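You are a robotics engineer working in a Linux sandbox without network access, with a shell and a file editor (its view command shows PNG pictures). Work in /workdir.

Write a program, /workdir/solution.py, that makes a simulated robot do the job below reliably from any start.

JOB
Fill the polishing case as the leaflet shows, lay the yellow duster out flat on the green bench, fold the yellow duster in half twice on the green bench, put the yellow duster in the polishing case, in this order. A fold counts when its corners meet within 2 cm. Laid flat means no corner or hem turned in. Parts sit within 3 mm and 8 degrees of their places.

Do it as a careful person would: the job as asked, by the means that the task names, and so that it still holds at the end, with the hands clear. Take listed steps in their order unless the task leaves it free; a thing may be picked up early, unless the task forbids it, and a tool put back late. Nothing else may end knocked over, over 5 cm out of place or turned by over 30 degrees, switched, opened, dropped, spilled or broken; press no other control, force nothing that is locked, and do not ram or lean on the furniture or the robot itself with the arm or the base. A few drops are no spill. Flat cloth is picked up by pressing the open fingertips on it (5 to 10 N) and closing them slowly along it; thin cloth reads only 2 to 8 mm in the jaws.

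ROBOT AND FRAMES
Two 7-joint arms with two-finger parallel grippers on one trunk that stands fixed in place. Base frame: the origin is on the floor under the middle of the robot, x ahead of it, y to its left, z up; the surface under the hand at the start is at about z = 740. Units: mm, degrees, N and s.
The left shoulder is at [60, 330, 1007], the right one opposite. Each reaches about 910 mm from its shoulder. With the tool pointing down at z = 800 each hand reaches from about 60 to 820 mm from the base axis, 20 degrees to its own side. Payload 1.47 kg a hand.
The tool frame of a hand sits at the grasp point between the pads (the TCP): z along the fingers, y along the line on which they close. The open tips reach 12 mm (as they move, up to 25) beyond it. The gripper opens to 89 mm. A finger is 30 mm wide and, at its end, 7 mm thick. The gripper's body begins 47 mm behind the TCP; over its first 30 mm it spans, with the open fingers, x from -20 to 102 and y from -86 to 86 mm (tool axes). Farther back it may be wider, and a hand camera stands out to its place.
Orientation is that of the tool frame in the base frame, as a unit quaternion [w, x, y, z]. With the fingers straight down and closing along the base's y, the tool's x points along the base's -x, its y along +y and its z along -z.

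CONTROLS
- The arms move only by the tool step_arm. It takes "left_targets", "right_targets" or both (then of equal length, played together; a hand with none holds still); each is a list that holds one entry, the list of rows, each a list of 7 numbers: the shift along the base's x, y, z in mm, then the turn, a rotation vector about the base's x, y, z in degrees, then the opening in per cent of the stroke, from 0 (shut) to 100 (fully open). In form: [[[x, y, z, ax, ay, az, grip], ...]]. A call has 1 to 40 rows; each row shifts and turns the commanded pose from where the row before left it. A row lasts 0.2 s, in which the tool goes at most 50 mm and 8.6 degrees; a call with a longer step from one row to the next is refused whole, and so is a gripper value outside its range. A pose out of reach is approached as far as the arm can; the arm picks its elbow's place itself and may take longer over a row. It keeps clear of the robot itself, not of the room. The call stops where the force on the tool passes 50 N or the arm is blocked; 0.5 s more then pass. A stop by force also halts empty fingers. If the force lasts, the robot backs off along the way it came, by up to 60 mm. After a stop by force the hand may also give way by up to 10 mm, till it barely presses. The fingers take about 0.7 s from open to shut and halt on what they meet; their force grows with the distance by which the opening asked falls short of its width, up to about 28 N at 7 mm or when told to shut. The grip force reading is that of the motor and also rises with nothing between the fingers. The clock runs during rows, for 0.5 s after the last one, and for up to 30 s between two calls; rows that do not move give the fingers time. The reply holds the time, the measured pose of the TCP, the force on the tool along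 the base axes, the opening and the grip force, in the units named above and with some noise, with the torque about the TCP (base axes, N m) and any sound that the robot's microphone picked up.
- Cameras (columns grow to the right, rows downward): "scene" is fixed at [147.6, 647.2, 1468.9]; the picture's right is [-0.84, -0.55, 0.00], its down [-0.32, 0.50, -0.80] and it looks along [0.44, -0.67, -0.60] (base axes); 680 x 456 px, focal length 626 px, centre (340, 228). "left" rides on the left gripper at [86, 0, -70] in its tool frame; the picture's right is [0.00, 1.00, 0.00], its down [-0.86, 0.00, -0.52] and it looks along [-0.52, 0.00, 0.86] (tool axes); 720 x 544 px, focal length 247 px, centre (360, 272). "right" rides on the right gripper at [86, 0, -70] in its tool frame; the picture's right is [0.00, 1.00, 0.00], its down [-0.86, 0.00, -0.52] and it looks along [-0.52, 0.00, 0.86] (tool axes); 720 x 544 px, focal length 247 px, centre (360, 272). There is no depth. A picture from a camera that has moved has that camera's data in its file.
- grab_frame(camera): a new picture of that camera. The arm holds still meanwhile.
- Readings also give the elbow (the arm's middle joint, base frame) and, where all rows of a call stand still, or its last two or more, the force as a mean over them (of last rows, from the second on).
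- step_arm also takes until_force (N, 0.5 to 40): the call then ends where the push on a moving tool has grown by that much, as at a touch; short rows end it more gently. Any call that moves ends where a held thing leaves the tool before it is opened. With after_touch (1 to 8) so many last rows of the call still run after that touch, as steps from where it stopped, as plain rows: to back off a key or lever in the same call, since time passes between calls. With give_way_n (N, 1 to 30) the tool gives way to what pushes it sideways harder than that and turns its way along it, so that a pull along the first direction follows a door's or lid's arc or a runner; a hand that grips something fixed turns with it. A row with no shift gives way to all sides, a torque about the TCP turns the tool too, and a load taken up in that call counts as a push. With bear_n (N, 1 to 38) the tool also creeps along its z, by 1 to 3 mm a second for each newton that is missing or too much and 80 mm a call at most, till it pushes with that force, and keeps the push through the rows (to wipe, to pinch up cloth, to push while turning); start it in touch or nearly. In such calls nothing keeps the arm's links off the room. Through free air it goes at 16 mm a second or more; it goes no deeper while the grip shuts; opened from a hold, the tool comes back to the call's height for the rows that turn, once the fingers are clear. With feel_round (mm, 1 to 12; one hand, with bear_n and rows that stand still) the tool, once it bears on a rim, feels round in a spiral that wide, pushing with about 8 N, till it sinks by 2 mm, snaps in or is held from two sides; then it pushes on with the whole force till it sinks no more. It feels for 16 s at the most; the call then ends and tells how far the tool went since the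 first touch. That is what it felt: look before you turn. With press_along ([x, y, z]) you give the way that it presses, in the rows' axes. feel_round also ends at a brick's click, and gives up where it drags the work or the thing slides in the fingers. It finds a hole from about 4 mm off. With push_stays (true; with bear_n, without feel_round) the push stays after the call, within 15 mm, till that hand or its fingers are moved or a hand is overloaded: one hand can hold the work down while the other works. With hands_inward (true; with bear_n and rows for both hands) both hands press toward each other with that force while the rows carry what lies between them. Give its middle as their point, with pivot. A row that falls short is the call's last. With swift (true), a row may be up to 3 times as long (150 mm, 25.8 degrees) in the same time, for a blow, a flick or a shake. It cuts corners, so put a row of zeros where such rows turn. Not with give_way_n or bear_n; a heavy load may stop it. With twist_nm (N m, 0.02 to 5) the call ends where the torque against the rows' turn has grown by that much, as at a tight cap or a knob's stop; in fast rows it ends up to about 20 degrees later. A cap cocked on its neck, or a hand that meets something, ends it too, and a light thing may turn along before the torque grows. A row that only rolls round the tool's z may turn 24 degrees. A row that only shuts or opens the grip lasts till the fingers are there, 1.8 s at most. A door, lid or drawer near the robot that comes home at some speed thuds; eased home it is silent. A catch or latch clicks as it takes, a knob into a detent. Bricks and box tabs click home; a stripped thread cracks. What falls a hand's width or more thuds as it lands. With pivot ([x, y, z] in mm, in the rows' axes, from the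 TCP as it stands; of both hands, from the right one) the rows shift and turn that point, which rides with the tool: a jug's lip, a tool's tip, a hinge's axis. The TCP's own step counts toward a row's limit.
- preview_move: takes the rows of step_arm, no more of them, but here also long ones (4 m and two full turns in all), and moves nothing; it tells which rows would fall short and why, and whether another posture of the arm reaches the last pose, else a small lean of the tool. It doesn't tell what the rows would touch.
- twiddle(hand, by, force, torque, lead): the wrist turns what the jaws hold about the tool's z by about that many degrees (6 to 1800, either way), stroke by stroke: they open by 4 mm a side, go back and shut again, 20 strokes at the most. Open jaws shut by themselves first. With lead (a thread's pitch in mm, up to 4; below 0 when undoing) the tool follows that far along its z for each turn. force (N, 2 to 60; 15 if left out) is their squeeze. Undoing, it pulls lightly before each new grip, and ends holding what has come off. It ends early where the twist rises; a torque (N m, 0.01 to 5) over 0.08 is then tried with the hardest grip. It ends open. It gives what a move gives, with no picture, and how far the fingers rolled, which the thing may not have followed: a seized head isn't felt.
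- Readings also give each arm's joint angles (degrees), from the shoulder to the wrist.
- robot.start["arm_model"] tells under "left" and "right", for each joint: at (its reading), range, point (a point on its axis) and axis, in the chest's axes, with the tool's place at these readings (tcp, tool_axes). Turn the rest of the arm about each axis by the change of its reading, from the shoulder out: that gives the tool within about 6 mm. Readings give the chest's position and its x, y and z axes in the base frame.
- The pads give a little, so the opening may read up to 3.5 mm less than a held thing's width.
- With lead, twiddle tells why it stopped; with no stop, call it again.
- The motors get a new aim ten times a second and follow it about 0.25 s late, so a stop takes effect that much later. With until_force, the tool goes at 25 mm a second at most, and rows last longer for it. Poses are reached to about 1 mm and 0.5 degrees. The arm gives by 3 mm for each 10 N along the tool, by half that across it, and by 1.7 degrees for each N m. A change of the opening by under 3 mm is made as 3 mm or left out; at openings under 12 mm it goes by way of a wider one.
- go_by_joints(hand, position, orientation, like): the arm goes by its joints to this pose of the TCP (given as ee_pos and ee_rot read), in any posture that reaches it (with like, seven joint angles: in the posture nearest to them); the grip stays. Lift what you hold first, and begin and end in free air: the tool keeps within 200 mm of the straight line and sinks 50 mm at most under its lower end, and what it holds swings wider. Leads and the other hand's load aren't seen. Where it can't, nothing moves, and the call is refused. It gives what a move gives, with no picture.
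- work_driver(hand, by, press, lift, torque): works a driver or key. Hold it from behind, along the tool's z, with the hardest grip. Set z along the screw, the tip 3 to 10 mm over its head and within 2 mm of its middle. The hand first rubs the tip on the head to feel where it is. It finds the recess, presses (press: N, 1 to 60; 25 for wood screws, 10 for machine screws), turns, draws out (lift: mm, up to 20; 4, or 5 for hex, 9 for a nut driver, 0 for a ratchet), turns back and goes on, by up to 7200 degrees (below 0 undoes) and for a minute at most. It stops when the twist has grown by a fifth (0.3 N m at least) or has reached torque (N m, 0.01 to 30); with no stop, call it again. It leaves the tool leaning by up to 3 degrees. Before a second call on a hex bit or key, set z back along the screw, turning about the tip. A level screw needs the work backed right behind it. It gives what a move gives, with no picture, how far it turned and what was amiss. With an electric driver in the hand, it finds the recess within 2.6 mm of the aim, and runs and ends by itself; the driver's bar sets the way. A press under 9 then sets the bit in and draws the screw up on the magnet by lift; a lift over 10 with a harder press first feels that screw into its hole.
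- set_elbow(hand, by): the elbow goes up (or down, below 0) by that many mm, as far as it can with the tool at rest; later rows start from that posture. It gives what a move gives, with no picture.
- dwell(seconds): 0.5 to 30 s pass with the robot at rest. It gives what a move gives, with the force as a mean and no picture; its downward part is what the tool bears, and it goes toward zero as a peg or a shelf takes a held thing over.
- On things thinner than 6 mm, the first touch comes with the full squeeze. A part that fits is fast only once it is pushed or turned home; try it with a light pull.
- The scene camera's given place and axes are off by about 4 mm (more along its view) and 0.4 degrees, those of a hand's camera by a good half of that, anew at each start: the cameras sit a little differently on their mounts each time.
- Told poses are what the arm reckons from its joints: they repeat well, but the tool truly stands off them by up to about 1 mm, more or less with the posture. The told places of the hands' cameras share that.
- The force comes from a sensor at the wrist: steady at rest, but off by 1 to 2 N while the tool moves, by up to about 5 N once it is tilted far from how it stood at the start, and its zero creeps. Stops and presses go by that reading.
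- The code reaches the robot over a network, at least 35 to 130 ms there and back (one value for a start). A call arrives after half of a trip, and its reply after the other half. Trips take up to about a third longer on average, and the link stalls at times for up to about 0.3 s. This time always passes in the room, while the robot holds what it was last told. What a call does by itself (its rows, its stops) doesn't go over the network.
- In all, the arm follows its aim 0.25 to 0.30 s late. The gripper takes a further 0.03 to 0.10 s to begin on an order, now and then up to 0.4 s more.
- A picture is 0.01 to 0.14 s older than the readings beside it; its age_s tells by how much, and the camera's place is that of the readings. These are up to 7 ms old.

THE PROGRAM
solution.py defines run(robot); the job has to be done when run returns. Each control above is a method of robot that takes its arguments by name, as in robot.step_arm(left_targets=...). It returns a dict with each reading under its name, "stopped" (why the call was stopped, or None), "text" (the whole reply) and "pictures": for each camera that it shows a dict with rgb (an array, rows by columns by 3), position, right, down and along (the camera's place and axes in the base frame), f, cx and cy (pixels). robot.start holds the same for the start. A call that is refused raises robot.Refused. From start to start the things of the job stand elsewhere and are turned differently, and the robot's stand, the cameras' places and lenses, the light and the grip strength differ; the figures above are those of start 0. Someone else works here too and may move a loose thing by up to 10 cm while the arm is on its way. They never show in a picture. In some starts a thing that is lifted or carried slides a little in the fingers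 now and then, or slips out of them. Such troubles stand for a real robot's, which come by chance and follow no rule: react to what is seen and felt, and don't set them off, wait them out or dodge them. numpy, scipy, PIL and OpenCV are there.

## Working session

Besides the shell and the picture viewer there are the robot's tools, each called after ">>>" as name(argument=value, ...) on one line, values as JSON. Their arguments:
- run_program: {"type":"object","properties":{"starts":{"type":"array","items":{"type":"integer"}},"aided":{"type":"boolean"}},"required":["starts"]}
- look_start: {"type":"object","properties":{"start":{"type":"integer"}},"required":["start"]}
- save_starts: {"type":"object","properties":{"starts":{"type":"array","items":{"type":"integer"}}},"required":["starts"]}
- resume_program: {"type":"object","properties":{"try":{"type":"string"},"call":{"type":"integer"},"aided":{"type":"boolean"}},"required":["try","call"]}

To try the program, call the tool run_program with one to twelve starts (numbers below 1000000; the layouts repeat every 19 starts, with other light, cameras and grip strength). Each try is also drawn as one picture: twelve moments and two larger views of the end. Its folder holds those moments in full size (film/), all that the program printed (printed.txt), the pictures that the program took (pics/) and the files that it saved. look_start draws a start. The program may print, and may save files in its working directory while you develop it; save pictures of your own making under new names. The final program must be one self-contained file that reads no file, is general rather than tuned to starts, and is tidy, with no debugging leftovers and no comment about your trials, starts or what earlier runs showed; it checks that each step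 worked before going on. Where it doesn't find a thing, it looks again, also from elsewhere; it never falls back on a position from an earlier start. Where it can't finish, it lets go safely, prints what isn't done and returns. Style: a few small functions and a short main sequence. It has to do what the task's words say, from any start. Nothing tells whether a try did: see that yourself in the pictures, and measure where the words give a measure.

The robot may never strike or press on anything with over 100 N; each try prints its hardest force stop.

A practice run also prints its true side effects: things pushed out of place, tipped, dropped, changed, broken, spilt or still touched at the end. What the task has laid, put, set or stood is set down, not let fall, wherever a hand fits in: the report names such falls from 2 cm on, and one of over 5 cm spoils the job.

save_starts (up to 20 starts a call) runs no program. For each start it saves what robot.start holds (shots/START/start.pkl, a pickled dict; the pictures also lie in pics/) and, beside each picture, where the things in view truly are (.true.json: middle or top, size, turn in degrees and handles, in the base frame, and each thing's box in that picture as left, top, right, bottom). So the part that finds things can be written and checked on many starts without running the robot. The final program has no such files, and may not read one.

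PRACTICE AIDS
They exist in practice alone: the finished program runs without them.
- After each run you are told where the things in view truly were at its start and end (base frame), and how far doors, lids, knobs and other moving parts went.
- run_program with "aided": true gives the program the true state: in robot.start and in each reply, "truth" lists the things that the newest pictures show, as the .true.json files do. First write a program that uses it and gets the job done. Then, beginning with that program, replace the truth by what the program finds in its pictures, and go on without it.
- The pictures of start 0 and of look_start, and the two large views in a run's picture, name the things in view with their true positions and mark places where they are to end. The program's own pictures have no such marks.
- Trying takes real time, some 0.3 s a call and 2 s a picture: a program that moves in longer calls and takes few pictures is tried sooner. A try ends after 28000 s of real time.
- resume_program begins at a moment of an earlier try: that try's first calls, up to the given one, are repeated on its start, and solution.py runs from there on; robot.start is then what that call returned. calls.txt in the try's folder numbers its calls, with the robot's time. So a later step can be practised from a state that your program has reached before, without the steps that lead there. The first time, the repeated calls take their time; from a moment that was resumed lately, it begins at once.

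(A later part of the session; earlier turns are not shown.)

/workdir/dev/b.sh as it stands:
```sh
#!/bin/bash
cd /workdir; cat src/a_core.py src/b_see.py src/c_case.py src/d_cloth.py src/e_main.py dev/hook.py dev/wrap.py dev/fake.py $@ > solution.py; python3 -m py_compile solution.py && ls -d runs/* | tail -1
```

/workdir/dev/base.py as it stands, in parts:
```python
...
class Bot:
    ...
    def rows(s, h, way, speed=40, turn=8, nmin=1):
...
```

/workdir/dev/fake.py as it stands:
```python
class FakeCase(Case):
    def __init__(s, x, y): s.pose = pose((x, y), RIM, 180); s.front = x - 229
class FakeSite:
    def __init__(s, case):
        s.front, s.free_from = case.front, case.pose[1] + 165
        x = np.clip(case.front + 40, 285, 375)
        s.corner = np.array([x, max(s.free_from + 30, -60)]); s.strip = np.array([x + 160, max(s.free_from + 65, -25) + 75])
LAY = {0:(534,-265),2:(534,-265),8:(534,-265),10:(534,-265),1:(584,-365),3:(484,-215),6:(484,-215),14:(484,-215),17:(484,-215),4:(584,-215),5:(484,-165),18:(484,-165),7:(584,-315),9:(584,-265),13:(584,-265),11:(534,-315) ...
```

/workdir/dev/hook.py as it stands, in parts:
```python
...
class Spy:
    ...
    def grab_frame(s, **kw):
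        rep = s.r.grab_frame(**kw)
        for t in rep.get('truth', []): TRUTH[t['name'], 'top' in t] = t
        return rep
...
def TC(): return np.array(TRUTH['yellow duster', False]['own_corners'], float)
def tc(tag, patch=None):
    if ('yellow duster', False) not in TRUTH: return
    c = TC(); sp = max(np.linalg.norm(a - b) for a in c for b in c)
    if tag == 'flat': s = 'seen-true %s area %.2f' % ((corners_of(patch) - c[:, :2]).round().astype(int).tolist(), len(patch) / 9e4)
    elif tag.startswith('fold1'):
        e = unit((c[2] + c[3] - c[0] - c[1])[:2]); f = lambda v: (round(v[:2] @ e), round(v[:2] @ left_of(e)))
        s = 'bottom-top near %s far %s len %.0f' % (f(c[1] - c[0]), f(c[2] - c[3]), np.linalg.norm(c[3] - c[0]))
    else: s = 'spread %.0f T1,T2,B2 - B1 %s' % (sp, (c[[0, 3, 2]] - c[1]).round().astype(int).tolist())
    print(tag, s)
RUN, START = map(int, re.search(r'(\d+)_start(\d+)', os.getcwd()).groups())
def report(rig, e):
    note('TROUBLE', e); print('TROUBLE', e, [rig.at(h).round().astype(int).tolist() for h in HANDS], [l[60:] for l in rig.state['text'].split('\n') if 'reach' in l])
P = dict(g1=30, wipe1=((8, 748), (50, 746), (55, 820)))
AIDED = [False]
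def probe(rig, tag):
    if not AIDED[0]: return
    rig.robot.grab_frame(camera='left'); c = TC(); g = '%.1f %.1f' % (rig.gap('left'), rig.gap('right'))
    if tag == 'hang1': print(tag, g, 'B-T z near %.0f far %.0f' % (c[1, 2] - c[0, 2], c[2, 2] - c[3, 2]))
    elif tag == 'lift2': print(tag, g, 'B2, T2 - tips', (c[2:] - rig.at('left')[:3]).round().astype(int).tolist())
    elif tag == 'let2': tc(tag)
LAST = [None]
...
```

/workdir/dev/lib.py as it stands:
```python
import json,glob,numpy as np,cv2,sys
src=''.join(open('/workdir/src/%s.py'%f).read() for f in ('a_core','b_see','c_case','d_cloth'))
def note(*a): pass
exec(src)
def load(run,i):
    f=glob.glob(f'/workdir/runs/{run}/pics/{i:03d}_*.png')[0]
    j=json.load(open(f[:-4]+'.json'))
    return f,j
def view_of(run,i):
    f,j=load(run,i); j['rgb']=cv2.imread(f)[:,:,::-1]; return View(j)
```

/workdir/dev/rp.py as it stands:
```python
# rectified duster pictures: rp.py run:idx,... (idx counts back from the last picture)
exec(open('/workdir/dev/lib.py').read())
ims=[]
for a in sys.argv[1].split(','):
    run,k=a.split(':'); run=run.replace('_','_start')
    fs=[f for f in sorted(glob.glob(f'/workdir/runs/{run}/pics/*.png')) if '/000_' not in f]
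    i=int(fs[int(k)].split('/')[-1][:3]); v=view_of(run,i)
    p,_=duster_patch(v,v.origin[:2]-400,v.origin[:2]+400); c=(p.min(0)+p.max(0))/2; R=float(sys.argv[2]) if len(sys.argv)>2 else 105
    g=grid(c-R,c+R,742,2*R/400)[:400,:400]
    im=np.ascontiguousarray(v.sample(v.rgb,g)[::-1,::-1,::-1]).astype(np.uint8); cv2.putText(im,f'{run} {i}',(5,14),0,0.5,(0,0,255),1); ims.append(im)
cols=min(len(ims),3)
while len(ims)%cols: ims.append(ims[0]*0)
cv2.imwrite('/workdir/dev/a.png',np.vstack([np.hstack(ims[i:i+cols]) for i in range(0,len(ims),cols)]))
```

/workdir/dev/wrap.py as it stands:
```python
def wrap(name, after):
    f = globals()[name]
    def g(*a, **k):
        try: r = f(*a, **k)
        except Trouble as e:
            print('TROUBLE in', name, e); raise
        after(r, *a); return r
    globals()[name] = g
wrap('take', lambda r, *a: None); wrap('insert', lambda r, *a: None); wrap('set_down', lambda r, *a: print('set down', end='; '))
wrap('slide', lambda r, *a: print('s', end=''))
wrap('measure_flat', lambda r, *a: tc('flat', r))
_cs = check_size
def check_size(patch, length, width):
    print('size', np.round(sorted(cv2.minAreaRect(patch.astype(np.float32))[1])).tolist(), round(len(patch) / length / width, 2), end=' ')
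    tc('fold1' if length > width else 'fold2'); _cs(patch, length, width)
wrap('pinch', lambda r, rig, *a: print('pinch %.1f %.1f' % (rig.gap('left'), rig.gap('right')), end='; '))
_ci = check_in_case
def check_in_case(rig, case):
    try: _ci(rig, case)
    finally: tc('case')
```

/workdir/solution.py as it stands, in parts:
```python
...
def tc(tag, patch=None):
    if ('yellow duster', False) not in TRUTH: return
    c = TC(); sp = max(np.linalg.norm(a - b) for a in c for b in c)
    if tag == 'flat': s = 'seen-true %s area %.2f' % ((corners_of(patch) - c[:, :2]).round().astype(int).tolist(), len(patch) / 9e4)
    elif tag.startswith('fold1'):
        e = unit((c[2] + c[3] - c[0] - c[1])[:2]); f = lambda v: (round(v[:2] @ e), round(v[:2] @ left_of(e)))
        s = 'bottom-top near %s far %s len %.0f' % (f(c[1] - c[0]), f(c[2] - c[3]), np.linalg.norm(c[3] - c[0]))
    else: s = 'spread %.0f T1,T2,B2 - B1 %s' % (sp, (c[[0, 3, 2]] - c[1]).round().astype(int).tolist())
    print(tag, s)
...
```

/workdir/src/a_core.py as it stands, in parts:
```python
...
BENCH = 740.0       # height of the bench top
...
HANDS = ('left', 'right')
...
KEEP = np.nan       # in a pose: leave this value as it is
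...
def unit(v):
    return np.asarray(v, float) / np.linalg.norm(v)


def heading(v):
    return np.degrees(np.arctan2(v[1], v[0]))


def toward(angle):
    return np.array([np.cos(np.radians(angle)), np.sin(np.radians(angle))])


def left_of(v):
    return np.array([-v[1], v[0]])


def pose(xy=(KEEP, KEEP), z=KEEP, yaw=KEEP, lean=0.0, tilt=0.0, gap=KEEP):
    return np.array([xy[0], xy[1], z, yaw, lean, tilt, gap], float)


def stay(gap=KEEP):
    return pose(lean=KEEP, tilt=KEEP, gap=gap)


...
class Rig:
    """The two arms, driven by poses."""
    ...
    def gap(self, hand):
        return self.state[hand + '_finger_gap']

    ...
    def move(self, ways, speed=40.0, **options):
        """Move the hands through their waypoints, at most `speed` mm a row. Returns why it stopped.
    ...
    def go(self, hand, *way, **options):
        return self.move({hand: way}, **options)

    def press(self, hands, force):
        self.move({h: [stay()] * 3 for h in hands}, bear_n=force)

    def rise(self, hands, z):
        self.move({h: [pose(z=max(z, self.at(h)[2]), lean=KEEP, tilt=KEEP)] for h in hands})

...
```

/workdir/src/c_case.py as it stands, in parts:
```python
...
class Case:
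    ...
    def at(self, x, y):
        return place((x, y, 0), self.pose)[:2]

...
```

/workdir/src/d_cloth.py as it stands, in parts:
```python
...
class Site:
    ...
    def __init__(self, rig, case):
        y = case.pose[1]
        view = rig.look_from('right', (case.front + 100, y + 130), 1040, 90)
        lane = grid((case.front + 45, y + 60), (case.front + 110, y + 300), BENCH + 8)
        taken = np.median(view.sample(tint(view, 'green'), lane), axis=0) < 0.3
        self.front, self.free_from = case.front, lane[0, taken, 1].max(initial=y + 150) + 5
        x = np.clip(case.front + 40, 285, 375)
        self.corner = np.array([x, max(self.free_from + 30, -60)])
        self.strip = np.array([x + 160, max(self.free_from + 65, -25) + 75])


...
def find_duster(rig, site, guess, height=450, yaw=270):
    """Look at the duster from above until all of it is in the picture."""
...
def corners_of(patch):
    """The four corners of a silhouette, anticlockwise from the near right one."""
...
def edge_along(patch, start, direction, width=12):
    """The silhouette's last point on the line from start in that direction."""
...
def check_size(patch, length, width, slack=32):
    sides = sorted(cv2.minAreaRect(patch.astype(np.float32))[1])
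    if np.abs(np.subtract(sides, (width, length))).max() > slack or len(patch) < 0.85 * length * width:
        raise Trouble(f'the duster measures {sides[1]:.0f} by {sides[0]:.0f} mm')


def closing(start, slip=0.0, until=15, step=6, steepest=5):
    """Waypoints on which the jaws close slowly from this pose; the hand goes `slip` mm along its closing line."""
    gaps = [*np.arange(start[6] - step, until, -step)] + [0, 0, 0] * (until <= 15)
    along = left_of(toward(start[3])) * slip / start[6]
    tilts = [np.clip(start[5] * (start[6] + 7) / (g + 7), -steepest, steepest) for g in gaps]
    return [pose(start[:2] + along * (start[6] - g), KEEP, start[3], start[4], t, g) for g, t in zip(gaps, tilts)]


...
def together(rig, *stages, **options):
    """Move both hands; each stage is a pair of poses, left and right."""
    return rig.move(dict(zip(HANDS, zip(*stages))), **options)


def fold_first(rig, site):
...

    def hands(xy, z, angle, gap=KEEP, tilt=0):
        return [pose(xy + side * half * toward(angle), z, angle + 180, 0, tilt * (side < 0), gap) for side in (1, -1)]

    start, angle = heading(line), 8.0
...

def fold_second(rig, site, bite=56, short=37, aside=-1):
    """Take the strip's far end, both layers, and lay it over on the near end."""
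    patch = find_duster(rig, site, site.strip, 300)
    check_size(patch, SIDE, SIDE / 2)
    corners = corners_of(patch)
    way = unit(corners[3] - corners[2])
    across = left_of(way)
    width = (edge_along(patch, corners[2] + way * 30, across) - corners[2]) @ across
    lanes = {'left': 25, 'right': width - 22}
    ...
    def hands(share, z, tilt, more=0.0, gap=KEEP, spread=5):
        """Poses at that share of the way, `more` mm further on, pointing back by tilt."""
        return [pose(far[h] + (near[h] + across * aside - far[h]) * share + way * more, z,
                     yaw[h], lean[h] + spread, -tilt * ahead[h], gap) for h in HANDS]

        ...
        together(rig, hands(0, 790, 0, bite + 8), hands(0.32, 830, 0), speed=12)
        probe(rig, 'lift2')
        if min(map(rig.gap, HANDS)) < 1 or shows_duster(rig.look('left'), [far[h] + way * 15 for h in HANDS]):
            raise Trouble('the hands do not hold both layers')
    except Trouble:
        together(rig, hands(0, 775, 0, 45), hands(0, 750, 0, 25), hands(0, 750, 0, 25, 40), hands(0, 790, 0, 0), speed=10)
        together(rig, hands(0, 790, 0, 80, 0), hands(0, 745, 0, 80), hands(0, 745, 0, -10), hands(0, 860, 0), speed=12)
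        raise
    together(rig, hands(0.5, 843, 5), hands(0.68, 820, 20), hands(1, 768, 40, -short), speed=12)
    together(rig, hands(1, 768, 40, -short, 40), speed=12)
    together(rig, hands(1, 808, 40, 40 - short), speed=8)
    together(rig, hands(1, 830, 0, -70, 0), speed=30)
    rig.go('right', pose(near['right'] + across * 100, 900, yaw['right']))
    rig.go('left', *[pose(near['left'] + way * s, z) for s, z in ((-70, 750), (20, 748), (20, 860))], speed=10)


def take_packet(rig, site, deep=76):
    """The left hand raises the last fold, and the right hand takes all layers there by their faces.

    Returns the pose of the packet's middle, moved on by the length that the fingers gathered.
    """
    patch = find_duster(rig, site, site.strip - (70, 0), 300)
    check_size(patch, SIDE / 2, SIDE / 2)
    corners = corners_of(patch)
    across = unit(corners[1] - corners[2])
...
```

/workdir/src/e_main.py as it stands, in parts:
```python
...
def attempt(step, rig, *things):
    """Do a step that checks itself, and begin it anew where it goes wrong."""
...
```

View /workdir/dev/a.png

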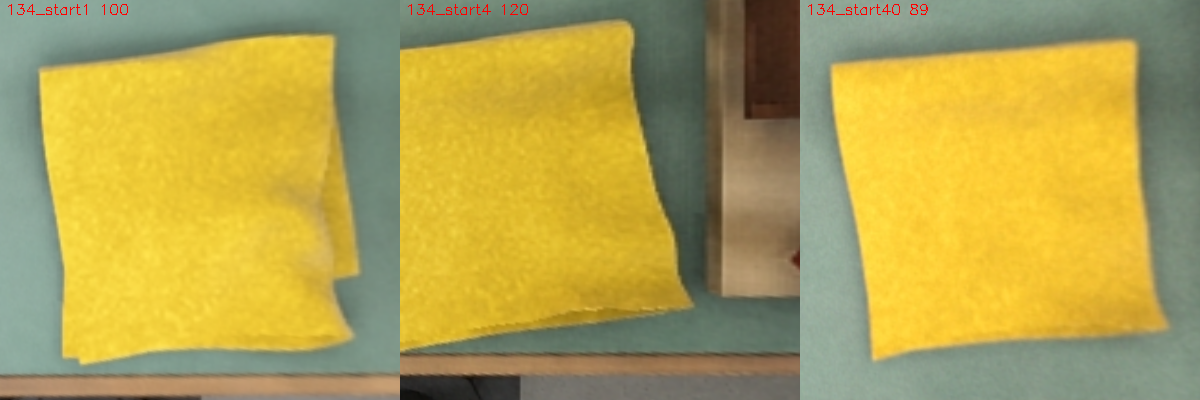

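```bash
cd /workdir; for r in 134_start1 134_start40; do grep -A30 -m1 " fold_second" runs/$r/joints.txt | sed -E 's/ \[[-0-9]+( [-0-9]+){6}\]//g' | sed -n '2,10p'; echo; done; python3 dev/rp.py 134_1:-4,134_40:-4,134_54:-3 180
```

```text
130 pinch [658 86 766] g56.2 | [679 -24 769] g56.2 
132 pinch [659 86 762] g57.4 | [681 -22 764] g57.4 
134 pinch [634 83 766] g6.5 | [654 -25 768] g3.0 
137 fold_second [578 80 844] g4.6 | [600 -36 842] g2.3 
138 look [578 81 844] g4.6 | [600 -35 842] g2.3 
144 fold_second [397 61 786] g4.6 | [420 -53 786] g2.3 
145 fold_second [396 61 786] g40.3 | [418 -54 786] g40.3 
147 fold_second [356 56 826] g40.3 | [378 -58 826] g40.3 
150 fold_second [445 66 855] g0.0 | [465 -49 852] g0.0 

118 pinch [624 93 767] g56.1 | [647 -18 770] g56.4 
119 pinch [624 93 762] g57.4 | [649 -16 763] g57.4 
121 pinch [601 89 766] g6.5 | [622 -20 767] g4.7 
124 fold_second [544 86 846] g6.5 | [568 -28 844] g4.0 
125 look [544 86 846] g6.5 | [568 -28 844] g4.0 
130 fold_second [361 63 787] g4.7 | [386 -52 787] g4.0 
132 fold_second [360 65 785] g40.0 | [386 -52 785] g40.0 
135 fold_second [321 57 825] g40.0 | [346 -56 825] g40.0 
137 fold_second [409 69 854] g0.0 | [434 -45 853] g0.0 
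```

View /workdir/dev/a.png

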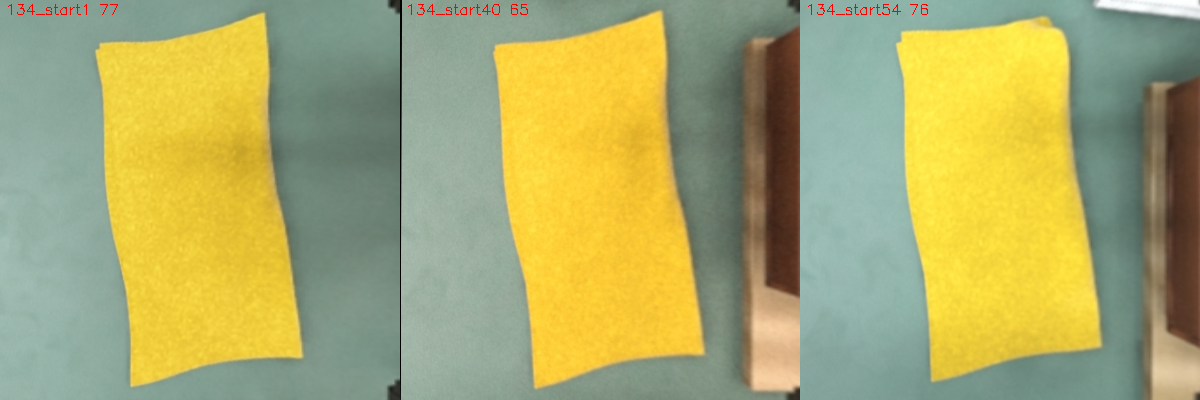

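```bash
cd /workdir; for r in runs/08[5-9]* runs/09* runs/10[0-5]*; do echo "${r#runs/}: $(grep -v '^\s*$' $r/printed.txt | tr '\n' ';' | sed 's/T1,T2,B2 - B1//g' | tr -d ' ' | cut -c1-260)"; done; sed -n '/^def joints/,$p' runs/085*/solution.py | head -50
```

```text
085_start37: {'lane':75};fold2spread11[[-7,9,0],[-7,7,4],[-3,5,4]];gap8.82.8free91;hangspread182[[-6,7,0],[-34,-74,157],[-32,-72,162]];casespread54[[-23,-10,-2],[-41,10,-2],[-52,13,0]];
086_start37: {'lane':115};fold2spread11[[-7,9,0],[-7,7,4],[-3,5,4]];gap3.63.6free88;hangspread175[[-8,8,0],[16,-79,127],[13,-90,144]];casespread84[[-46,-65,26],[-3,-63,-17],[-31,-43,-17]];
087_start37: {'lane':75,'margin':40,'G':64};fold2spread11[[-7,9,0],[-7,7,4],[-3,5,4]];gap4.84.0free50;hangspread172[[-116,-61,112],[-116,-46,117],[-106,-36,129]];casespread147[[-124,-79,0],[-112,29,0],[-103,61,0]];
088_start37: {'k':1};fold2spread11[[-7,9,0],[-7,7,4],[-3,5,4]];z738.4743.3gap12.011.6T1,B1,B2,T2-tips[[-38,31,-156],[26,58,-141],[-2,87,-100],[-37,23,-155]];
089_start37: {'k':3};fold2spread11[[-7,9,0],[-7,7,4],[-3,5,4]];z739.7742.9gap6.46.0T1,B1,B2,T2-tips[[-106,56,-159],[-98,50,-160],[-25,65,14],[-38,59,-5]];
090_start37: {'k':0};fold2spread11[[-7,9,0],[-7,7,4],[-3,5,4]];z739.3742.3gap3.22.0T1,B1,B2,T2-tips[[-34,34,-161],[-25,24,-161],[-69,-21,-97],[-65,-11,-135]];
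091_start37: {};fold2spread11[[-7,9,0],[-7,7,4],[-3,5,4]];z746.5gap8.84.0T1,B1,B2,T2-tips[[-84,12,-114],[8,13,-152],[-83,47,-33],[-99,15,-89]];
092_start37: {'G':64,'inset':8};fold2spread11[[-7,9,0],[-7,7,4],[-3,5,4]];z744.8gap3.63.2T1,B1,B2,T2-tips[[-43,36,-121],[-42,18,-138],[-74,28,-69],[-73,32,-84]];
093_start37: {'lane':38};fold2spread11[[-7,9,0],[-7,7,4],[-3,5,4]];z743.8gap2.42.0T1,B1,B2,T2-tips[[-29,93,-168],[-7,74,-168],[-60,24,-106],[-58,17,-168]];
094_start37: {};fold2spread11[[-7,9,0],[-7,7,4],[-3,5,4]];z731.8743.7gap4.84.8T1,B1,B2,T2-tips[[-48,60,-10],[-25,58,-61],[-48,22,28],[-66,40,15]];
095_start37: {'force':20};fold2spread11[[-7,9,0],[-7,7,4],[-3,5,4]];TROUBLEtherighthanddidnotgetthere:stoppedinrow7(righthand):theheldthingleftthetool;thecommandedposeisnowthemeasuredone[[385,370,850,270,55,0,89],[372,92,767,98,0,0,0]][];
096_start37: {'k':0,'force':14};fold2spread11[[-7,9,0],[-7,7,4],[-3,5,4]];z730.4744.4gap12.811.2T1,B1,B2,T2-tips[[-47,55,-130],[-33,54,-130],[-70,7,-37],[-74,1,-42]];
097_start37: {};fold2spread11[[-7,9,0],[-7,7,4],[-3,5,4]];leftgap3.6;raisedspread19[[-7,9,0],[-4,9,4],[9,17,3]];force[-0.30.81.3];gap6.8[1.1.22.8];clampedspread20[[-9,9,1],[-6,9,3],[6,19,3]];gap4.0T1,B1,B2,T2-tips[[-35,59,-143],[-11,60,-134],[-44,67,-143],[-40,50,-143]];
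098_start37: {'deep':85,'G':80};fold2spread11[[-7,9,0],[-7,7,4],[-3,5,4]];leftgap12.4;raisedspread12[[-8,9,0],[-7,8,3],[1,12,3]];force[0.10.6-0.2];gap6.8[2.42.20.8];clampedspread14[[-7,10,1],[-7,8,3],[2,14,3]];gap2.4T1,B1,B2,T2-tips[[-17,67,-103],[-7,64,-95],[-33,64,-87],[
099_start37: {'GL':34,'FL':6,'up':30,'inn':6,'deep':72,'G':76};fold2spread11[[-7,9,0],[-7,7,4],[-3,5,4]];leftgap4.0;raisedspread16[[-7,10,0],[-5,9,3],[3,15,3]];force[0.10.5-0.3];gap6.0[8.84.-1.];clampedspread11[[-7,9,0],[-6,6,3],[0,11,3]];gap2.4T1,B1,B2,T2-tips[[1,57,-103]
100_start37: {};fold2spread11[[-7,9,0],[-7,7,4],[-3,5,4]];gaps4.46.0[0.91.12.4]free104;clampedspread31[[-8,8,0],[-5,4,5],[19,22,3]];gap2.8T1,B1,B2,T2-tips[[-4,74,-110],[0,65,-103],[-35,74,-73],[-24,62,-100]];laidspread28[[-7,12,1],[-3,-2,7],[19,15,4]];casespread31[[-6,13,0
101_start37: {'mode':'lay'};fold2spread11[[-7,9,0],[-7,7,4],[-3,5,4]];gaps4.84.8[2.1.72.3]free104;clampedspread11[[-8,8,0],[-5,2,3],[1,9,3]];gap2.4T1,B1,B2,T2-tips[[12,61,-105],[12,48,-101],[-4,66,-87],[-9,58,-97]];laidspread21[[-7,19,0],[-11,1,9],[-4,14,5]];casespread19[[
102_start37: {}spread11[[-7,9,0],[-7,7,4],[-3,5,4]];gaps4.43.62.8F4.9pinch[-1,0,1,2,6,12]raise[1,0,0,-1,0,0]clamp[-1,0,0,-4,-2,-4]let[-1,-1,-1,-1,-1,-1]laid[-9,-7,-6,-13,-6,-17];{'inn':20}spread18[[-18,1,0],[-13,-10,4],[-6,-5,3]];TROUBLEthepinchcaughtnocloth[[448,208,744,2
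103_start37: {}spread11[[-7,9,0],[-7,7,4],[-3,5,4]];gaps2.86.02.8pinch2,1|1,2|2,2|0,18prop-4,-3|-1,-5|5,7|-16,-42slid-1,-2|-1,-2|-4,-1|-12,-7clamp0,1|2,3|8,8|2,1laid-24,3|-36,-10|-36,-8;{}spread42[[-34,9,1],[-42,-5,2],[-28,13,3]];gaps3.64.43.6pinch1,0|2,0|3,1|-7,0prop1,-6|
104_start37: {}spread11[[-7,9,0],[-7,7,4],[-3,5,4]];gaps3.66.82.4pinch-1,0|0,1|5,6|-6,-4raise-1,-1|0,-2|1,1|-12,-8clamp0,-1|1,-6|5,-6|-11,-1laid14,3|-22,6|-41,0hang[663-111][-1858-91];{}spread37[[5,10,1],[-28,6,1],[-32,6,1]];TROUBLEtherighthanddidnotgetthere:outofreach[[43
105_start37: {}spread11[[-7,9,0],[-7,7,4],[-3,5,4]];gaps5.23.22.8pinch0,1|-1,2|-1,2|-3,1raise-1,-2|1,-2|6,3|-16,-11clamp0,-1|3,-7|8,-6|-10,-6laid-14,22|-38,7|-35,12hang[-1627-123][-3139-91];{}spread48[[-22,29,0],[-42,7,23],[-25,16,19]];TROUBLEtherighthanddidnotgetthere:out
```

```bash
cd /workdir; sed -n '/^class FakeCase/,$p' runs/085*/solution.py | tail -n +9 | cut -c1-190 | head -36; echo ....; diff <(sed -n '/^class FakeCase/,$p' runs/085*/solution.py) <(sed -n '/^class FakeCase/,$p' runs/087*/solution.py) | grep '^>' | cut -c1-190; sed -n '/^def take_packet/,/^def put_in/p' runs/085*/solution.py
```

```text
def transfer(rig, case, patch, k=2, lane=75, G=48, force=9, margin=15, mode='lay'):
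    c = corners_of(patch)
    along = unit(c[(k + 1) % 4] - c[k]); inward = left_of(along)
    edge = edge_along(patch, c[k] + along * lane, -inward)
    far = edge_along(patch, edge, inward)
    free = np.linalg.norm(far - edge) - margin - G
    aside = (edge - patch.mean(0)) @ along
    s = 1 if mode == 'lay' else -1          # final inward is s * case y
    yaw = heading(along) + (0 if mode == 'lay' else 180)
    start = pose(edge + inward * (margin + G / 2), BENCH, yaw, gap=G)
    rig.go('right', pose(start, 880, start[3], gap=G))
    pinch(rig, {'right': start}, force)
    g0 = rig.gap('right')
    def at(d, z, gap=KEEP): return pose(case.at(-s * aside, -48 + s * d), z, case.pose[3], gap=gap)
    L = free + G / 2
    if mode == 'lay':
        rig.go('right', pose(start[:2] + inward * 20, 790), pose(start[:2] + inward * 70, 850), pose(z=905), speed=12)
        print('gap', g0, rig.gap('right'), 'free', round(free)); rig.look('left'); tc('hang')
        end = 72 - free
        rig.go('right', at(60, 905), at(60, 758 + free + 5), at(30, 758 + free * 0.85), at(end + 15, 790), at(end, 768), speed=12)
    else:
        end = -72 + margin + G
        rig.go('right', pose(z=765), at(230, 765), at(150, 790), at(90, 815), speed=12)
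        print('gap', g0, rig.gap('right'), 'free', round(free)); rig.look('left'); tc('hang')
        end = 72 - free
        rig.go('right', at(90, 815), speed=12)
    rig.press(['right'], 3)
    p = rig.at('right')
    rig.go('right', *[at(end - g / 2, KEEP, g) for g in np.linspace(12, G + 4, 6)], stay(), bear_n=3)
    rig.go('right', pose(z=830), speed=12)
VAR = [dict(lane=75), dict(lane=115), dict(lane=75, margin=40, G=64)]
def run(robot):
    rig = Rig(Spy(robot)); AIDED[0] = 'truth' in robot.start
    case = FakeCase(*LAY[START % 19]); site = FakeSite(case); v = VAR[RUN - 85]; print(v)
    try:
        patch = find_duster(rig, site, site.strip - (70, 0), 300); tc('fold2')
....
```

```bash
cd /workdir; cat > dev/x_n.py <<'E'
def rel(rig, hand):
    rig.robot.grab_frame(camera=hand)
    return str((TC()[[1, 0, 3, 2]] - rig.at(hand)[:3]).round().astype(int).tolist()).replace(' ', '')
def nearpinch(rig, site, lane=30, G=62, tilt=3.5, F=14, steep=8, out=3):
    patch = find_duster(rig, site, site.strip - (70, 0), 300); tc('before')
    c = corners_of(patch); inward = unit(c[2] - c[3]); across = -left_of(inward)
    edge = edge_along(patch, c[3] + across * lane + inward * 30, -inward, 17)
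    start = pose(edge + inward * (G / 2 - out), BENCH + 3, heading(across), 0, tilt, G)
    rig.go('left', pose(start, 800, *start[3:]), start); rig.press(['left'], F)
    rig.go('left', *closing(start, G / 2, 15, 5, steep), bear_n=F); g = rig.gap('left')
    held = rig.at('left')[:2]
    rig.go('left', pose(held + inward * 10, 790), speed=10)
    print('gap %.1f %.1f' % (g, rig.gap('left')), 'B1,T1,T2,B2', rel(rig, 'left'))
    rig.go('left', pose(held, 760), pose(held - inward * 3, 746), speed=10)
    rig.go('left', *[pose(held - inward * (3 + g / 2), 746, gap=g) for g in (15, 30, 45, 60)], stay(), speed=10)
    rig.go('left', pose(z=830), speed=10)
def run(robot):
    rig = Rig(Spy(robot)); AIDED[0] = 'truth' in robot.start
    case = FakeCase(*LAY[START % 19]); site = FakeSite(case)
    try:
        for v in VARS:
            print(v, end=' '); nearpinch(rig, site, **v)
        find_duster(rig, site, site.strip - (70, 0), 300); tc('end')
    except Trouble as e: report(rig, e)
VARS = [dict(), dict(), dict(), dict()]
E
dev/b.sh dev/x_n.py
```

```text
runs/134_start54
```

>>> resume_program(try="134_start40", call=69, aided=true)

```text
start 40: the program ran to its end; ended at 217 s after 47 calls; force stops 0; side effects: none; picture: runs/135_start40/film.png
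truly, at the start (base frame, mm): white compound bar middle [389.0, -290.0, 783.0], turned 0.0 degrees; red compound bar middle [366.0, -218.0, 783.0], turned 150.0 degrees; blue compound bar middle [371.0, -341.0, 783.0], turned 42.0 degrees; hard buffing wheel middle [327.0, -404.0, 758.0], turned 8.0 degrees; yellow duster middle [691.0, 271.0, 753.0], its own corners [[583.0, 189.0, 741.0], [800.0, 207.0, 741.0], [787.0, 363.0, 741.0], [585.0, 349.0, 741.0]], 39% lying open; green bench top [695.0, -192.0, 740.0], turned -90.0 degrees; polishing case top [534.0, -218.0, 758.0], turned -90.0 degrees; polishing case middle [534.0, -265.0, 779.0], turned -90.0 degrees; polishing board middle [492.0, -265.0, 746.0], turned -90.0 degrees
truly, at the end (base frame, mm): white compound bar middle [389.0, -290.0, 783.0], turned 0.0 degrees; red compound bar middle [366.0, -218.0, 783.0], turned 150.0 degrees; blue compound bar middle [371.0, -341.0, 783.0], turned 42.0 degrees; hard buffing wheel middle [327.0, -404.0, 758.0], turned 8.0 degrees; yellow duster middle [470.0, 32.0, 748.0], its own corners [[426.0, 101.0, 741.0], [439.0, 100.0, 741.0], [414.0, 90.0, 741.0], [426.0, 97.0, 741.0]], 23% lying open; green bench top [695.0, -192.0, 740.0], turned -90.0 degrees; polishing case top [534.0, -218.0, 758.0], turned -90.0 degrees; polishing board middle [492.0, -265.0, 746.0], turned -90.0 degrees; polishing case middle [534.0, -265.0, 779.0], turned -90.0 degrees; polishing leaflet middle [838.0, -98.0, 873.0], turned -75.0 degrees
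{} before spread 11 T1,T2,B2 - B1 [[-11, 3, 1], [-7, 3, 3], [-2, 3, 4]]
gap 5.9 5.3 B1,T1,T2,B2 [[-43,19,-45],[-5,27,-1],[-6,26,3],[-6,24,7]]
{} before spread 27 T1,T2,B2 - B1 [[10, 1, 1], [-13, -5, 1], [-15, -8, 3]]
gap 6.8 6.5 B1,T1,T2,B2 [[-6,31,-2],[-6,32,9],[-6,29,6],[-6,27,7]]
{} before spread 27 T1,T2,B2 - B1 [[-17, 1, 0], [-18, -4, 0], [-26, -8, 0]]
gap 7.1 6.8 B1,T1,T2,B2 [[-6,32,-2],[-7,39,11],[-6,33,0],[-7,30,1]]
{} before spread 40 T1,T2,B2 - B1 [[-15, 2, 0], [-18, -3, 0], [-38, -12, 0]]
gap 6.8 5.9 B1,T1,T2,B2 [[-5,33,-2],[-8,38,1],[-8,34,0],[-7,29,2]]
end spread 27 T1,T2,B2 - B1 [[-13, 1, 0], [-13, -3, 0], [-25, -10, 0]]
```

```bash
cd /workdir; python3 - <<'E'
s=open('dev/x_n.py').read()
s=s.replace("""    rig.go('left', pose(held, 760), pose(held - inward * 3, 746), speed=10)
    rig.go('left', *[pose(held - inward * (3 + g / 2), 746, gap=g) for g in (15, 30, 45, 60)], stay(), speed=10)
    rig.go('left', pose(z=830), speed=10)
""","""    rig.go('left', pose(held, 760), pose(held - inward * 3, 748, tilt=-4), speed=10)
    rig.press(['left'], 4)
    rig.go('left', *[pose(held - inward * (3 + g / 2), tilt=-4, gap=g) for g in (12, 20, 28, 36, 44, 52, 60, 68)], stay(), bear_n=4)
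    print('open', rel(rig, 'left'))
    rig.go('left', pose(z=830), speed=10)
""")
s=s.replace("VARS = [dict(), dict(), dict(), dict()]","VARS = [dict(tilt=2, steep=5, F=16)] * 3")
s=s.replace("print(v, end=' '); ","")
open('dev/x_n.py','w').write(s)
E
dev/b.sh dev/x_n.py
```

```text
runs/135_start40
```

>>> resume_program(try="134_start40", call=69, aided=true)

```text
start 40: the program ran to its end; ended at 209 s after 42 calls; force stops 0; side effects: none; picture: runs/136_start40/film.png
truly, at the start (base frame, mm): white compound bar middle [389.0, -290.0, 783.0], turned 0.0 degrees; red compound bar middle [366.0, -218.0, 783.0], turned 150.0 degrees; blue compound bar middle [371.0, -341.0, 783.0], turned 42.0 degrees; hard buffing wheel middle [327.0, -404.0, 758.0], turned 8.0 degrees; yellow duster middle [691.0, 271.0, 753.0], its own corners [[583.0, 189.0, 741.0], [800.0, 207.0, 741.0], [787.0, 363.0, 741.0], [585.0, 349.0, 741.0]], 39% lying open; green bench top [695.0, -192.0, 740.0], turned -90.0 degrees; polishing case top [534.0, -218.0, 758.0], turned -90.0 degrees; polishing case middle [534.0, -265.0, 779.0], turned -90.0 degrees; polishing board middle [492.0, -265.0, 746.0], turned -90.0 degrees
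truly, at the end (base frame, mm): white compound bar middle [389.0, -290.0, 783.0], turned 0.0 degrees; red compound bar middle [366.0, -218.0, 783.0], turned 150.0 degrees; blue compound bar middle [371.0, -341.0, 783.0], turned 42.0 degrees; hard buffing wheel middle [327.0, -404.0, 758.0], turned 8.0 degrees; yellow duster middle [442.0, 19.0, 747.0], its own corners [[417.0, 95.0, 748.0], [400.0, 91.0, 745.0], [392.0, 88.0, 745.0], [394.0, 88.0, 741.0]], 26% lying open; green bench top [695.0, -192.0, 740.0], turned -90.0 degrees; polishing case top [534.0, -218.0, 758.0], turned -90.0 degrees; polishing board middle [492.0, -265.0, 746.0], turned -90.0 degrees; polishing case middle [534.0, -265.0, 779.0], turned -90.0 degrees; polishing leaflet middle [838.0, -98.0, 873.0], turned -75.0 degrees
before spread 11 T1,T2,B2 - B1 [[-11, 3, 1], [-7, 3, 3], [-2, 3, 4]]
gap 8.4 5.9 B1,T1,T2,B2 [[-40,24,-44],[-7,29,-3],[-6,25,1],[-6,26,4]]
open [[10,36,-5],[12,31,-4],[4,27,7],[5,29,9]]
before spread 16 T1,T2,B2 - B1 [[2, -5, 1], [-6, -9, 12], [-5, -7, 14]]
gap 8.7 8.1 B1,T1,T2,B2 [[-30,29,-29],[-2,27,7],[-3,21,8],[-3,22,10]]
open [[5,29,0],[19,27,7],[-1,22,9],[-6,24,17]]
before spread 24 T1,T2,B2 - B1 [[14, -1, 6], [-4, -6, 9], [-8, -4, 16]]
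gap 8.1 6.8 B1,T1,T2,B2 [[-6,28,10],[3,36,15],[0,31,18],[0,31,21]]
open [[6,33,1],[24,37,4],[1,30,-3],[-1,30,1]]
end spread 26 T1,T2,B2 - B1 [[17, 4, 3], [-6, -3, -4], [-8, -3, 0]]
```

```bash
cd /workdir; python3 - <<'E'
s=open('src/d_cloth.py').read()
a=s.index("    together(rig, hands(0.5, 843, 5)"); b=s.index("def take_packet(")
s=s[:a]+'''    together(rig, hands(0.5, 843, 5), hands(0.68, 820, 20), hands(1, P['z2'], 40, -short), speed=12)
    for k, hand in enumerate(HANDS):        # one hand keeps the cloth in place while the other turns its flap out
        rig.go(hand, *[p[k] for p in (hands(1, 768, 40, -short, 40), hands(1, 808, 40, 40 - short))], speed=8)
        probe(rig, 'let2')
        rig.go(hand, hands(1, 825, 0, -30, 0)[k], hands(1, 790, 0, -75)[k], speed=30)
        rig.go(hand, *[hands(1, z, 0, s)[k] for s, z in ((-70, 752), (15, 748 + 3 * k), (0, 790), (-25, 790))], speed=10)
        probe(rig, 'let2')
        if hand == 'left':
            rig.go(hand, hands(1, 748, 0, -25)[k])
            rig.move({hand: [stay()] * 2}, bear_n=4, push_stays=True)
    rig.rise(HANDS, 860)
    rig.go('right', pose(near['right'] + across * 100, 900, yaw['right']))


'''+s[b:]
s=s.replace("def fold_second(rig, site, bite=56, short=37, aside=-1):","def fold_second(rig, site, bite=56, short=44, aside=-1):")
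s=s.replace("self.strip = np.array([x + 160, ","self.strip = np.array([max(x + 160, 475), ")
open('src/d_cloth.py','w').write(s)
f=open('dev/fake.py').read().replace("s.strip = np.array([x + 160,","s.strip = np.array([max(x + 160, 475),"); open('dev/fake.py','w').write(f)
h=open('dev/hook.py').read()
import re
h=re.sub(r"P = dict\(.*\)\n","P = dict(z2=760)\n",h).replace("elif tag == 'let2': tc(tag)","elif tag == 'let2': print(str((c[[1, 3, 2]] - c[0]).round().astype(int).tolist()).replace(' ', ''), end='; ')")
open('dev/hook.py','w').write(h)
E
cat > dev/x_2.py <<'E'
def run(robot):
    rig = Rig(Spy(robot)); AIDED[0] = 'truth' in robot.start
    case = FakeCase(*LAY[START % 19]); site = FakeSite(case)
    try:
        attempt(fold_second, rig, site)
        check_size(find_duster(rig, site, site.strip - (70, 0), 300), 150, 150)
    except Trouble as e: report(rig, e)
E
dev/b.sh dev/x_2.py; for r in 134_start1 134_start40 134_start4; do t=$(grep " fold_first" runs/$r/joints.txt | tail -1 | cut -d' ' -f1); echo $r $t; awk -v t=$t '$2>t-3 && $2<t+3' runs/$r/calls.txt; done
```

```text
runs/136_start40
134_start1 118
55 115.1 s step_arm
56 118.3 s step_arm
57 120.0 s step_arm
134_start40 106
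47 106.0 s step_arm
48 107.6 s step_arm
49 108.8 s step_arm
50 108.9 s grab_frame
134_start4 144
74 143.8 s step_arm
75 145.3 s step_arm
76 146.5 s step_arm
77 146.6 s grab_frame
```

>>> resume_program(try="134_start1", call=56, aided=true)

```text
start 1: the program ran to its end; ended at 170 s after 31 calls; force stops 0; side effects: none; picture: runs/137_start1/film.png
truly, at the start (base frame, mm): white compound bar middle [390.0, -189.0, 771.0], turned -172.0 degrees; red compound bar middle [431.0, -245.0, 783.0], turned -28.0 degrees; blue compound bar middle [379.0, -531.0, 771.0], turned -52.0 degrees; hard buffing wheel middle [423.0, -460.0, 762.0], turned -90.0 degrees; yellow duster middle [714.0, 233.0, 753.0], its own corners [[601.0, 157.0, 741.0], [819.0, 162.0, 741.0], [814.0, 319.0, 741.0], [613.0, 317.0, 741.0]], 40% lying open; green bench top [745.0, -292.0, 740.0], turned -90.0 degrees; polishing case top [584.0, -318.0, 758.0], turned -90.0 degrees; polishing case middle [584.0, -365.0, 779.0], turned -90.0 degrees; polishing board middle [542.0, -365.0, 746.0], turned -90.0 degrees
truly, at the end (base frame, mm): white compound bar middle [390.0, -189.0, 771.0], turned -172.0 degrees; red compound bar middle [431.0, -245.0, 783.0], turned -28.0 degrees; blue compound bar middle [379.0, -531.0, 771.0], turned -52.0 degrees; hard buffing wheel middle [423.0, -460.0, 762.0], turned -90.0 degrees; yellow duster middle [459.0, 18.0, 743.0], its own corners [[366.0, 76.0, 742.0], [373.0, 70.0, 741.0], [384.0, 67.0, 747.0], [380.0, 75.0, 747.0]], 28% lying open; green bench top [745.0, -292.0, 740.0], turned -90.0 degrees; polishing case top [584.0, -318.0, 758.0], turned -90.0 degrees; polishing board middle [542.0, -365.0, 746.0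], turned -90.0 degrees; polishing case middle [584.0, -365.0, 779.0], turned -90.0 degrees
truly, parts that move: brown carton right bottom flap turns from 90 (shut) to 0 (open) degrees: -0 at the start, -0 to -0 on the way, -0 at the end
size [161.0, 322.0] 1.03 fold1 bottom-top near (5, -8) far (6, -5) len 303
pinch 6.8 3.4; lift2 4.2 2.3 B2, T2 - tips [[-1, 18, -3], [-1, 25, 3]]
[[7,-6,-1],[26,4,17],[33,-6,21]]; [[7,-6,-1],[16,-1,10],[23,-9,14]]; [[7,-6,-2],[14,-3,0],[18,-12,1]]; [[7,-6,-1],[13,-2,0],[17,-12,1]]; size [160.0, 161.0] 1.04 fold2 spread 21 T1,T2,B2 - B1 [[-7, 6, 1], [7, 5, 6], [11, -3, 6]]
```

>>> resume_program(try="134_start4", call=74, aided=true)

```text
start 4: the program ran to its end; ended at 193 s after 31 calls; force stops 0; side effects: none; picture: runs/138_start4/film.png
truly, at the start (base frame, mm): white compound bar middle [398.0, -209.0, 783.0], turned -22.0 degrees; red compound bar middle [407.0, -101.0, 783.0], turned 65.0 degrees; blue compound bar middle [426.0, -266.0, 783.0], turned -4.0 degrees; hard buffing wheel middle [404.0, -334.0, 762.0], turned -163.0 degrees; yellow duster middle [706.0, 368.0, 753.0], its own corners [[589.0, 299.0, 741.0], [807.0, 291.0, 741.0], [812.0, 448.0, 741.0], [611.0, 458.0, 741.0]], 39% lying open; green bench top [745.0, -142.0, 740.0], turned -90.0 degrees; polishing case top [584.0, -167.0, 758.0], turned -90.0 degrees; polishing board middle [542.0, -215.0, 746.0], turned -90.0 degrees; polishing case middle [584.0, -215.0, 779.0], turned -90.0 degrees
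truly, at the end (base frame, mm): white compound bar middle [398.0, -208.0, 783.0], turned -22.0 degrees; red compound bar middle [377.0, -75.0, 760.0], turned 38.0 degrees; blue compound bar middle [426.0, -265.0, 783.0], turned -4.0 degrees; hard buffing wheel middle [404.0, -333.0, 762.0], turned -163.0 degrees; yellow duster middle [439.0, 50.0, 746.0], its own corners [[363.0, 115.0, 741.0], [372.0, 110.0, 741.0], [352.0, 90.0, 742.0], [351.0, 91.0, 741.0]], 27% lying open; green bench top [745.0, -142.0, 740.0], turned -90.0 degrees; polishing case top [584.0, -167.0, 758.0], turned -90.0 degrees; polishing board middle [542.0, -214.0, 746.0], turned -90.0 degrees; polishing case middle [584.0, -214.0, 779.0], turned -90.0 degrees
size [161.0, 322.0] 1.03 fold1 bottom-top near (6, -5) far (7, -4) len 302
pinch 6.5 2.3; lift2 5.9 2.3 B2, T2 - tips [[-1, 27, -3], [0, 30, 2]]
[[8,-4,0],[22,-6,22],[28,-8,21]]; [[9,-4,0],[-6,-30,11],[-7,-26,10]]; [[9,-3,-1],[-10,-28,-1],[-8,-26,8]]; [[9,-3,-1],[-9,-25,-1],[-9,-25,0]]; size [161.0, 170.0] 1.07 fold2 spread 28 T1,T2,B2 - B1 [[-9, 5, 0], [-21, -19, 0], [-20, -20, 1]]
```

```bash
cd /workdir; python3 - <<'E'
s=open('src/d_cloth.py').read()
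a=s.index("    together(rig, hands(0.5, 843, 5)"); b=s.index("def take_packet(")
s=s[:a]+'''    together(rig, hands(0.5, 843, 5), hands(0.68, 820, 20), speed=12)
    for st in P['rel']:
        together(rig, hands(1, *st), speed=10); probe(rig, 'let2')
    rig.rise(HANDS, 860)
    rig.go('right', pose(near['right'] + across * 100, 900, yaw['right']))


'''+s[b:]
open('src/d_cloth.py','w').write(s)
h=open('dev/hook.py').read()
import re
h=re.sub(r"P = dict\(.*\)\n","P = dict(rel=[(768, 40, -40), (768, 40, -40, 20), (768, 40, -40, 40), (780, 40, -28), (792, 40, -15), (808, 40, 0)])\n",h)
h=h.replace("rig.robot.grab_frame(camera='left'); c = TC(); g =","rig.robot.grab_frame(camera='right'); rig.robot.grab_frame(camera='left'); c = TC(); g =")
open('dev/hook.py','w').write(h)
E
dev/b.sh dev/x_2.py
```

```text
runs/138_start4
```

>>> resume_program(try="134_start1", call=56, aided=true)

```text
start 1: the program ran to its end; ended at 157 s after 38 calls; force stops 0; side effects: none; picture: runs/139_start1/film.png
truly, at the start (base frame, mm): white compound bar middle [390.0, -189.0, 771.0], turned -172.0 degrees; red compound bar middle [431.0, -245.0, 783.0], turned -28.0 degrees; blue compound bar middle [379.0, -531.0, 771.0], turned -52.0 degrees; hard buffing wheel middle [423.0, -460.0, 762.0], turned -90.0 degrees; yellow duster middle [714.0, 233.0, 753.0], its own corners [[601.0, 157.0, 741.0], [819.0, 162.0, 741.0], [814.0, 319.0, 741.0], [613.0, 317.0, 741.0]], 40% lying open; green bench top [745.0, -292.0, 740.0], turned -90.0 degrees; polishing case top [584.0, -318.0, 758.0], turned -90.0 degrees; polishing case middle [584.0, -365.0, 779.0], turned -90.0 degrees; polishing board middle [542.0, -365.0, 746.0], turned -90.0 degrees
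truly, at the end (base frame, mm): white compound bar middle [390.0, -189.0, 771.0], turned -172.0 degrees; red compound bar middle [431.0, -245.0, 783.0], turned -28.0 degrees; blue compound bar middle [379.0, -531.0, 771.0], turned -52.0 degrees; hard buffing wheel middle [423.0, -460.0, 762.0], turned -90.0 degrees; yellow duster middle [451.0, 18.0, 744.0], its own corners [[370.0, 82.0, 742.0], [376.0, 75.0, 741.0], [377.0, 75.0, 754.0], [371.0, 83.0, 746.0]], 28% lying open; green bench top [745.0, -292.0, 740.0], turned -90.0 degrees; polishing case top [584.0, -318.0, 758.0], turned -90.0 degrees; polishing board middle [542.0, -365.0, 746.0], turned -90.0 degrees; polishing case middle [584.0, -365.0, 779.0], turned -90.0 degrees
size [161.0, 322.0] 1.03 fold1 bottom-top near (5, -8) far (6, -5) len 303
pinch 6.1 2.3; lift2 4.6 2.3 B2, T2 - tips [[0, 20, -2], [0, 24, 3]]
[[6,-7,-1],[46,2,29],[50,-2,24]]; [[6,-7,-1],[53,1,34],[59,-4,30]]; [[6,-7,-1],[47,-1,36],[52,-5,28]]; [[6,-7,-1],[6,2,14],[9,-6,15]]; [[6,-7,-1],[3,1,10],[8,-7,13]]; [[6,-7,-1],[1,1,4],[7,-7,12]]; size [156.0, 163.0] 1.06 fold2 spread 16 T1,T2,B2 - B1 [[-6, 7, 1], [-5, 8, 5], [1, 0, 13]]
```

```bash
cd /workdir; cat > dev/lr.py <<'E'
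import cv2,glob,numpy as np,sys
d=sys.argv[1]; n0,n1=int(sys.argv[2]),int(sys.argv[3]); rows=[]
for side in 'left','right':
    fs=[f for f in sorted(glob.glob(f'runs/{d}*/pics/*{side}.png')) if '/000_' not in f]
    if side=='left': fs=fs[:-1]
    ims=[]
    for f in fs[n0:n1 or None]:
        im=cv2.imread(f)[110:400,215:505][::-1]; im=im if side=='right' else im[:,::-1]
        ims.append(cv2.resize(im,None,fx=.75,fy=.75,interpolation=cv2.INTER_AREA))
    rows.append(np.hstack(ims))
cv2.imwrite('dev/a.png',np.vstack(rows))
E
python3 dev/lr.py 139 -6 0
```

```text
(no output)
```

View /workdir/dev/a.png

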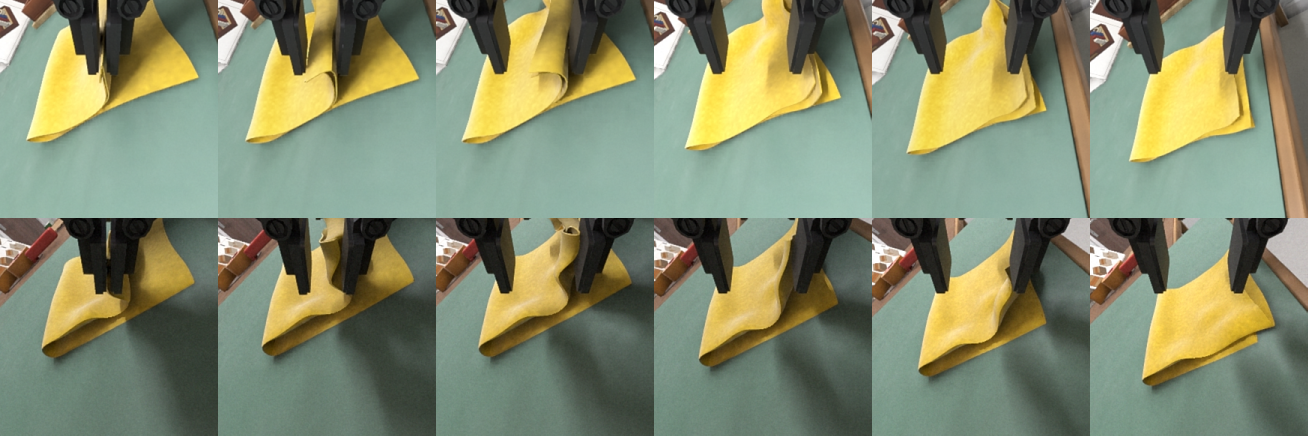

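```bash
cd /workdir; python3 - <<'E'
s=open('src/d_cloth.py').read()
a=s.index("    together(rig, hands(0.5, 843, 5)"); b=s.index("def take_packet(")
s=s[:a]+'''    together(rig, hands(0.5, 843, 5), hands(0.68, 820, 20), hands(1, 768, 40, -short), speed=12)
    together(rig, hands(1, 768, 40, -short, 40), hands(1, 808, 40, 40 - short), speed=8)
    together(rig, hands(1, 825, 0, -30, 0), speed=30)
    probe(rig, 'let2')
    together(rig, hands(1, 780, 0, -60), hands(1, 744, 0, -16), speed=8)       # pat the turned-out flap down
    rig.rise(HANDS, 860)
    rig.go('right', pose(near['right'] + across * 100, 900, yaw['right']))


'''+s[b:]
s=s.replace("short=44","short=40")
open('src/d_cloth.py','w').write(s)
h=open('dev/hook.py').read()
h=h.replace("rig.robot.grab_frame(camera='right'); rig.robot.grab_frame(camera='left'); c = TC(); g =","rig.robot.grab_frame(camera='left'); c = TC(); g =")
h=h.replace("""    elif tag == 'lift2': print(tag, g, 'B2, T2 - tips', (c[2:] - rig.at('left')[:3]).round().astype(int).tolist())""","""    elif tag == 'lift2': print(tag, g, str((c[2:] - rig.at('left')[:3]).round().astype(int).tolist()).replace(' ', ''), end='; ')""")
h=h.replace("""s = 'spread %.0f T1,T2,B2 - B1 %s' % (sp, (c[[0, 3, 2]] - c[1]).round().astype(int).tolist())""","""s = 'spread %.0f B1,T2,B2-T1 %s' % (sp, str((c[[1, 3, 2]] - c[0]).round().astype(int).tolist()).replace(' ', ''))""")
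open('dev/hook.py','w').write(h)
s=open('src/d_cloth.py').read()
s=s.replace("""    def hands(xy, z, angle, gap=KEEP, tilt=0):
        return [pose(xy + side * half * toward(angle), z, angle + 180, 0, tilt * (side < 0), gap) for side in (1, -1)]
""","""    def hands(xy, z, angle, gap=KEEP, tilt=0):
        return [pose(xy + side * half * toward(angle), z, angle + 180 + P['skew'] * (z < 901 and angle != 8), 0, tilt * (side < 0), gap) for side in (1, -1)]
""")
open('src/d_cloth.py','w').write(s)
import re
h=open('dev/hook.py').read(); h=re.sub(r"P = dict\(.*\)\n","P = dict(skew={0: 6, 1: -6}[START % 2])\n",h); open('dev/hook.py','w').write(h)
E
dev/b.sh dev/x_c.py
```

```text
runs/139_start1
```

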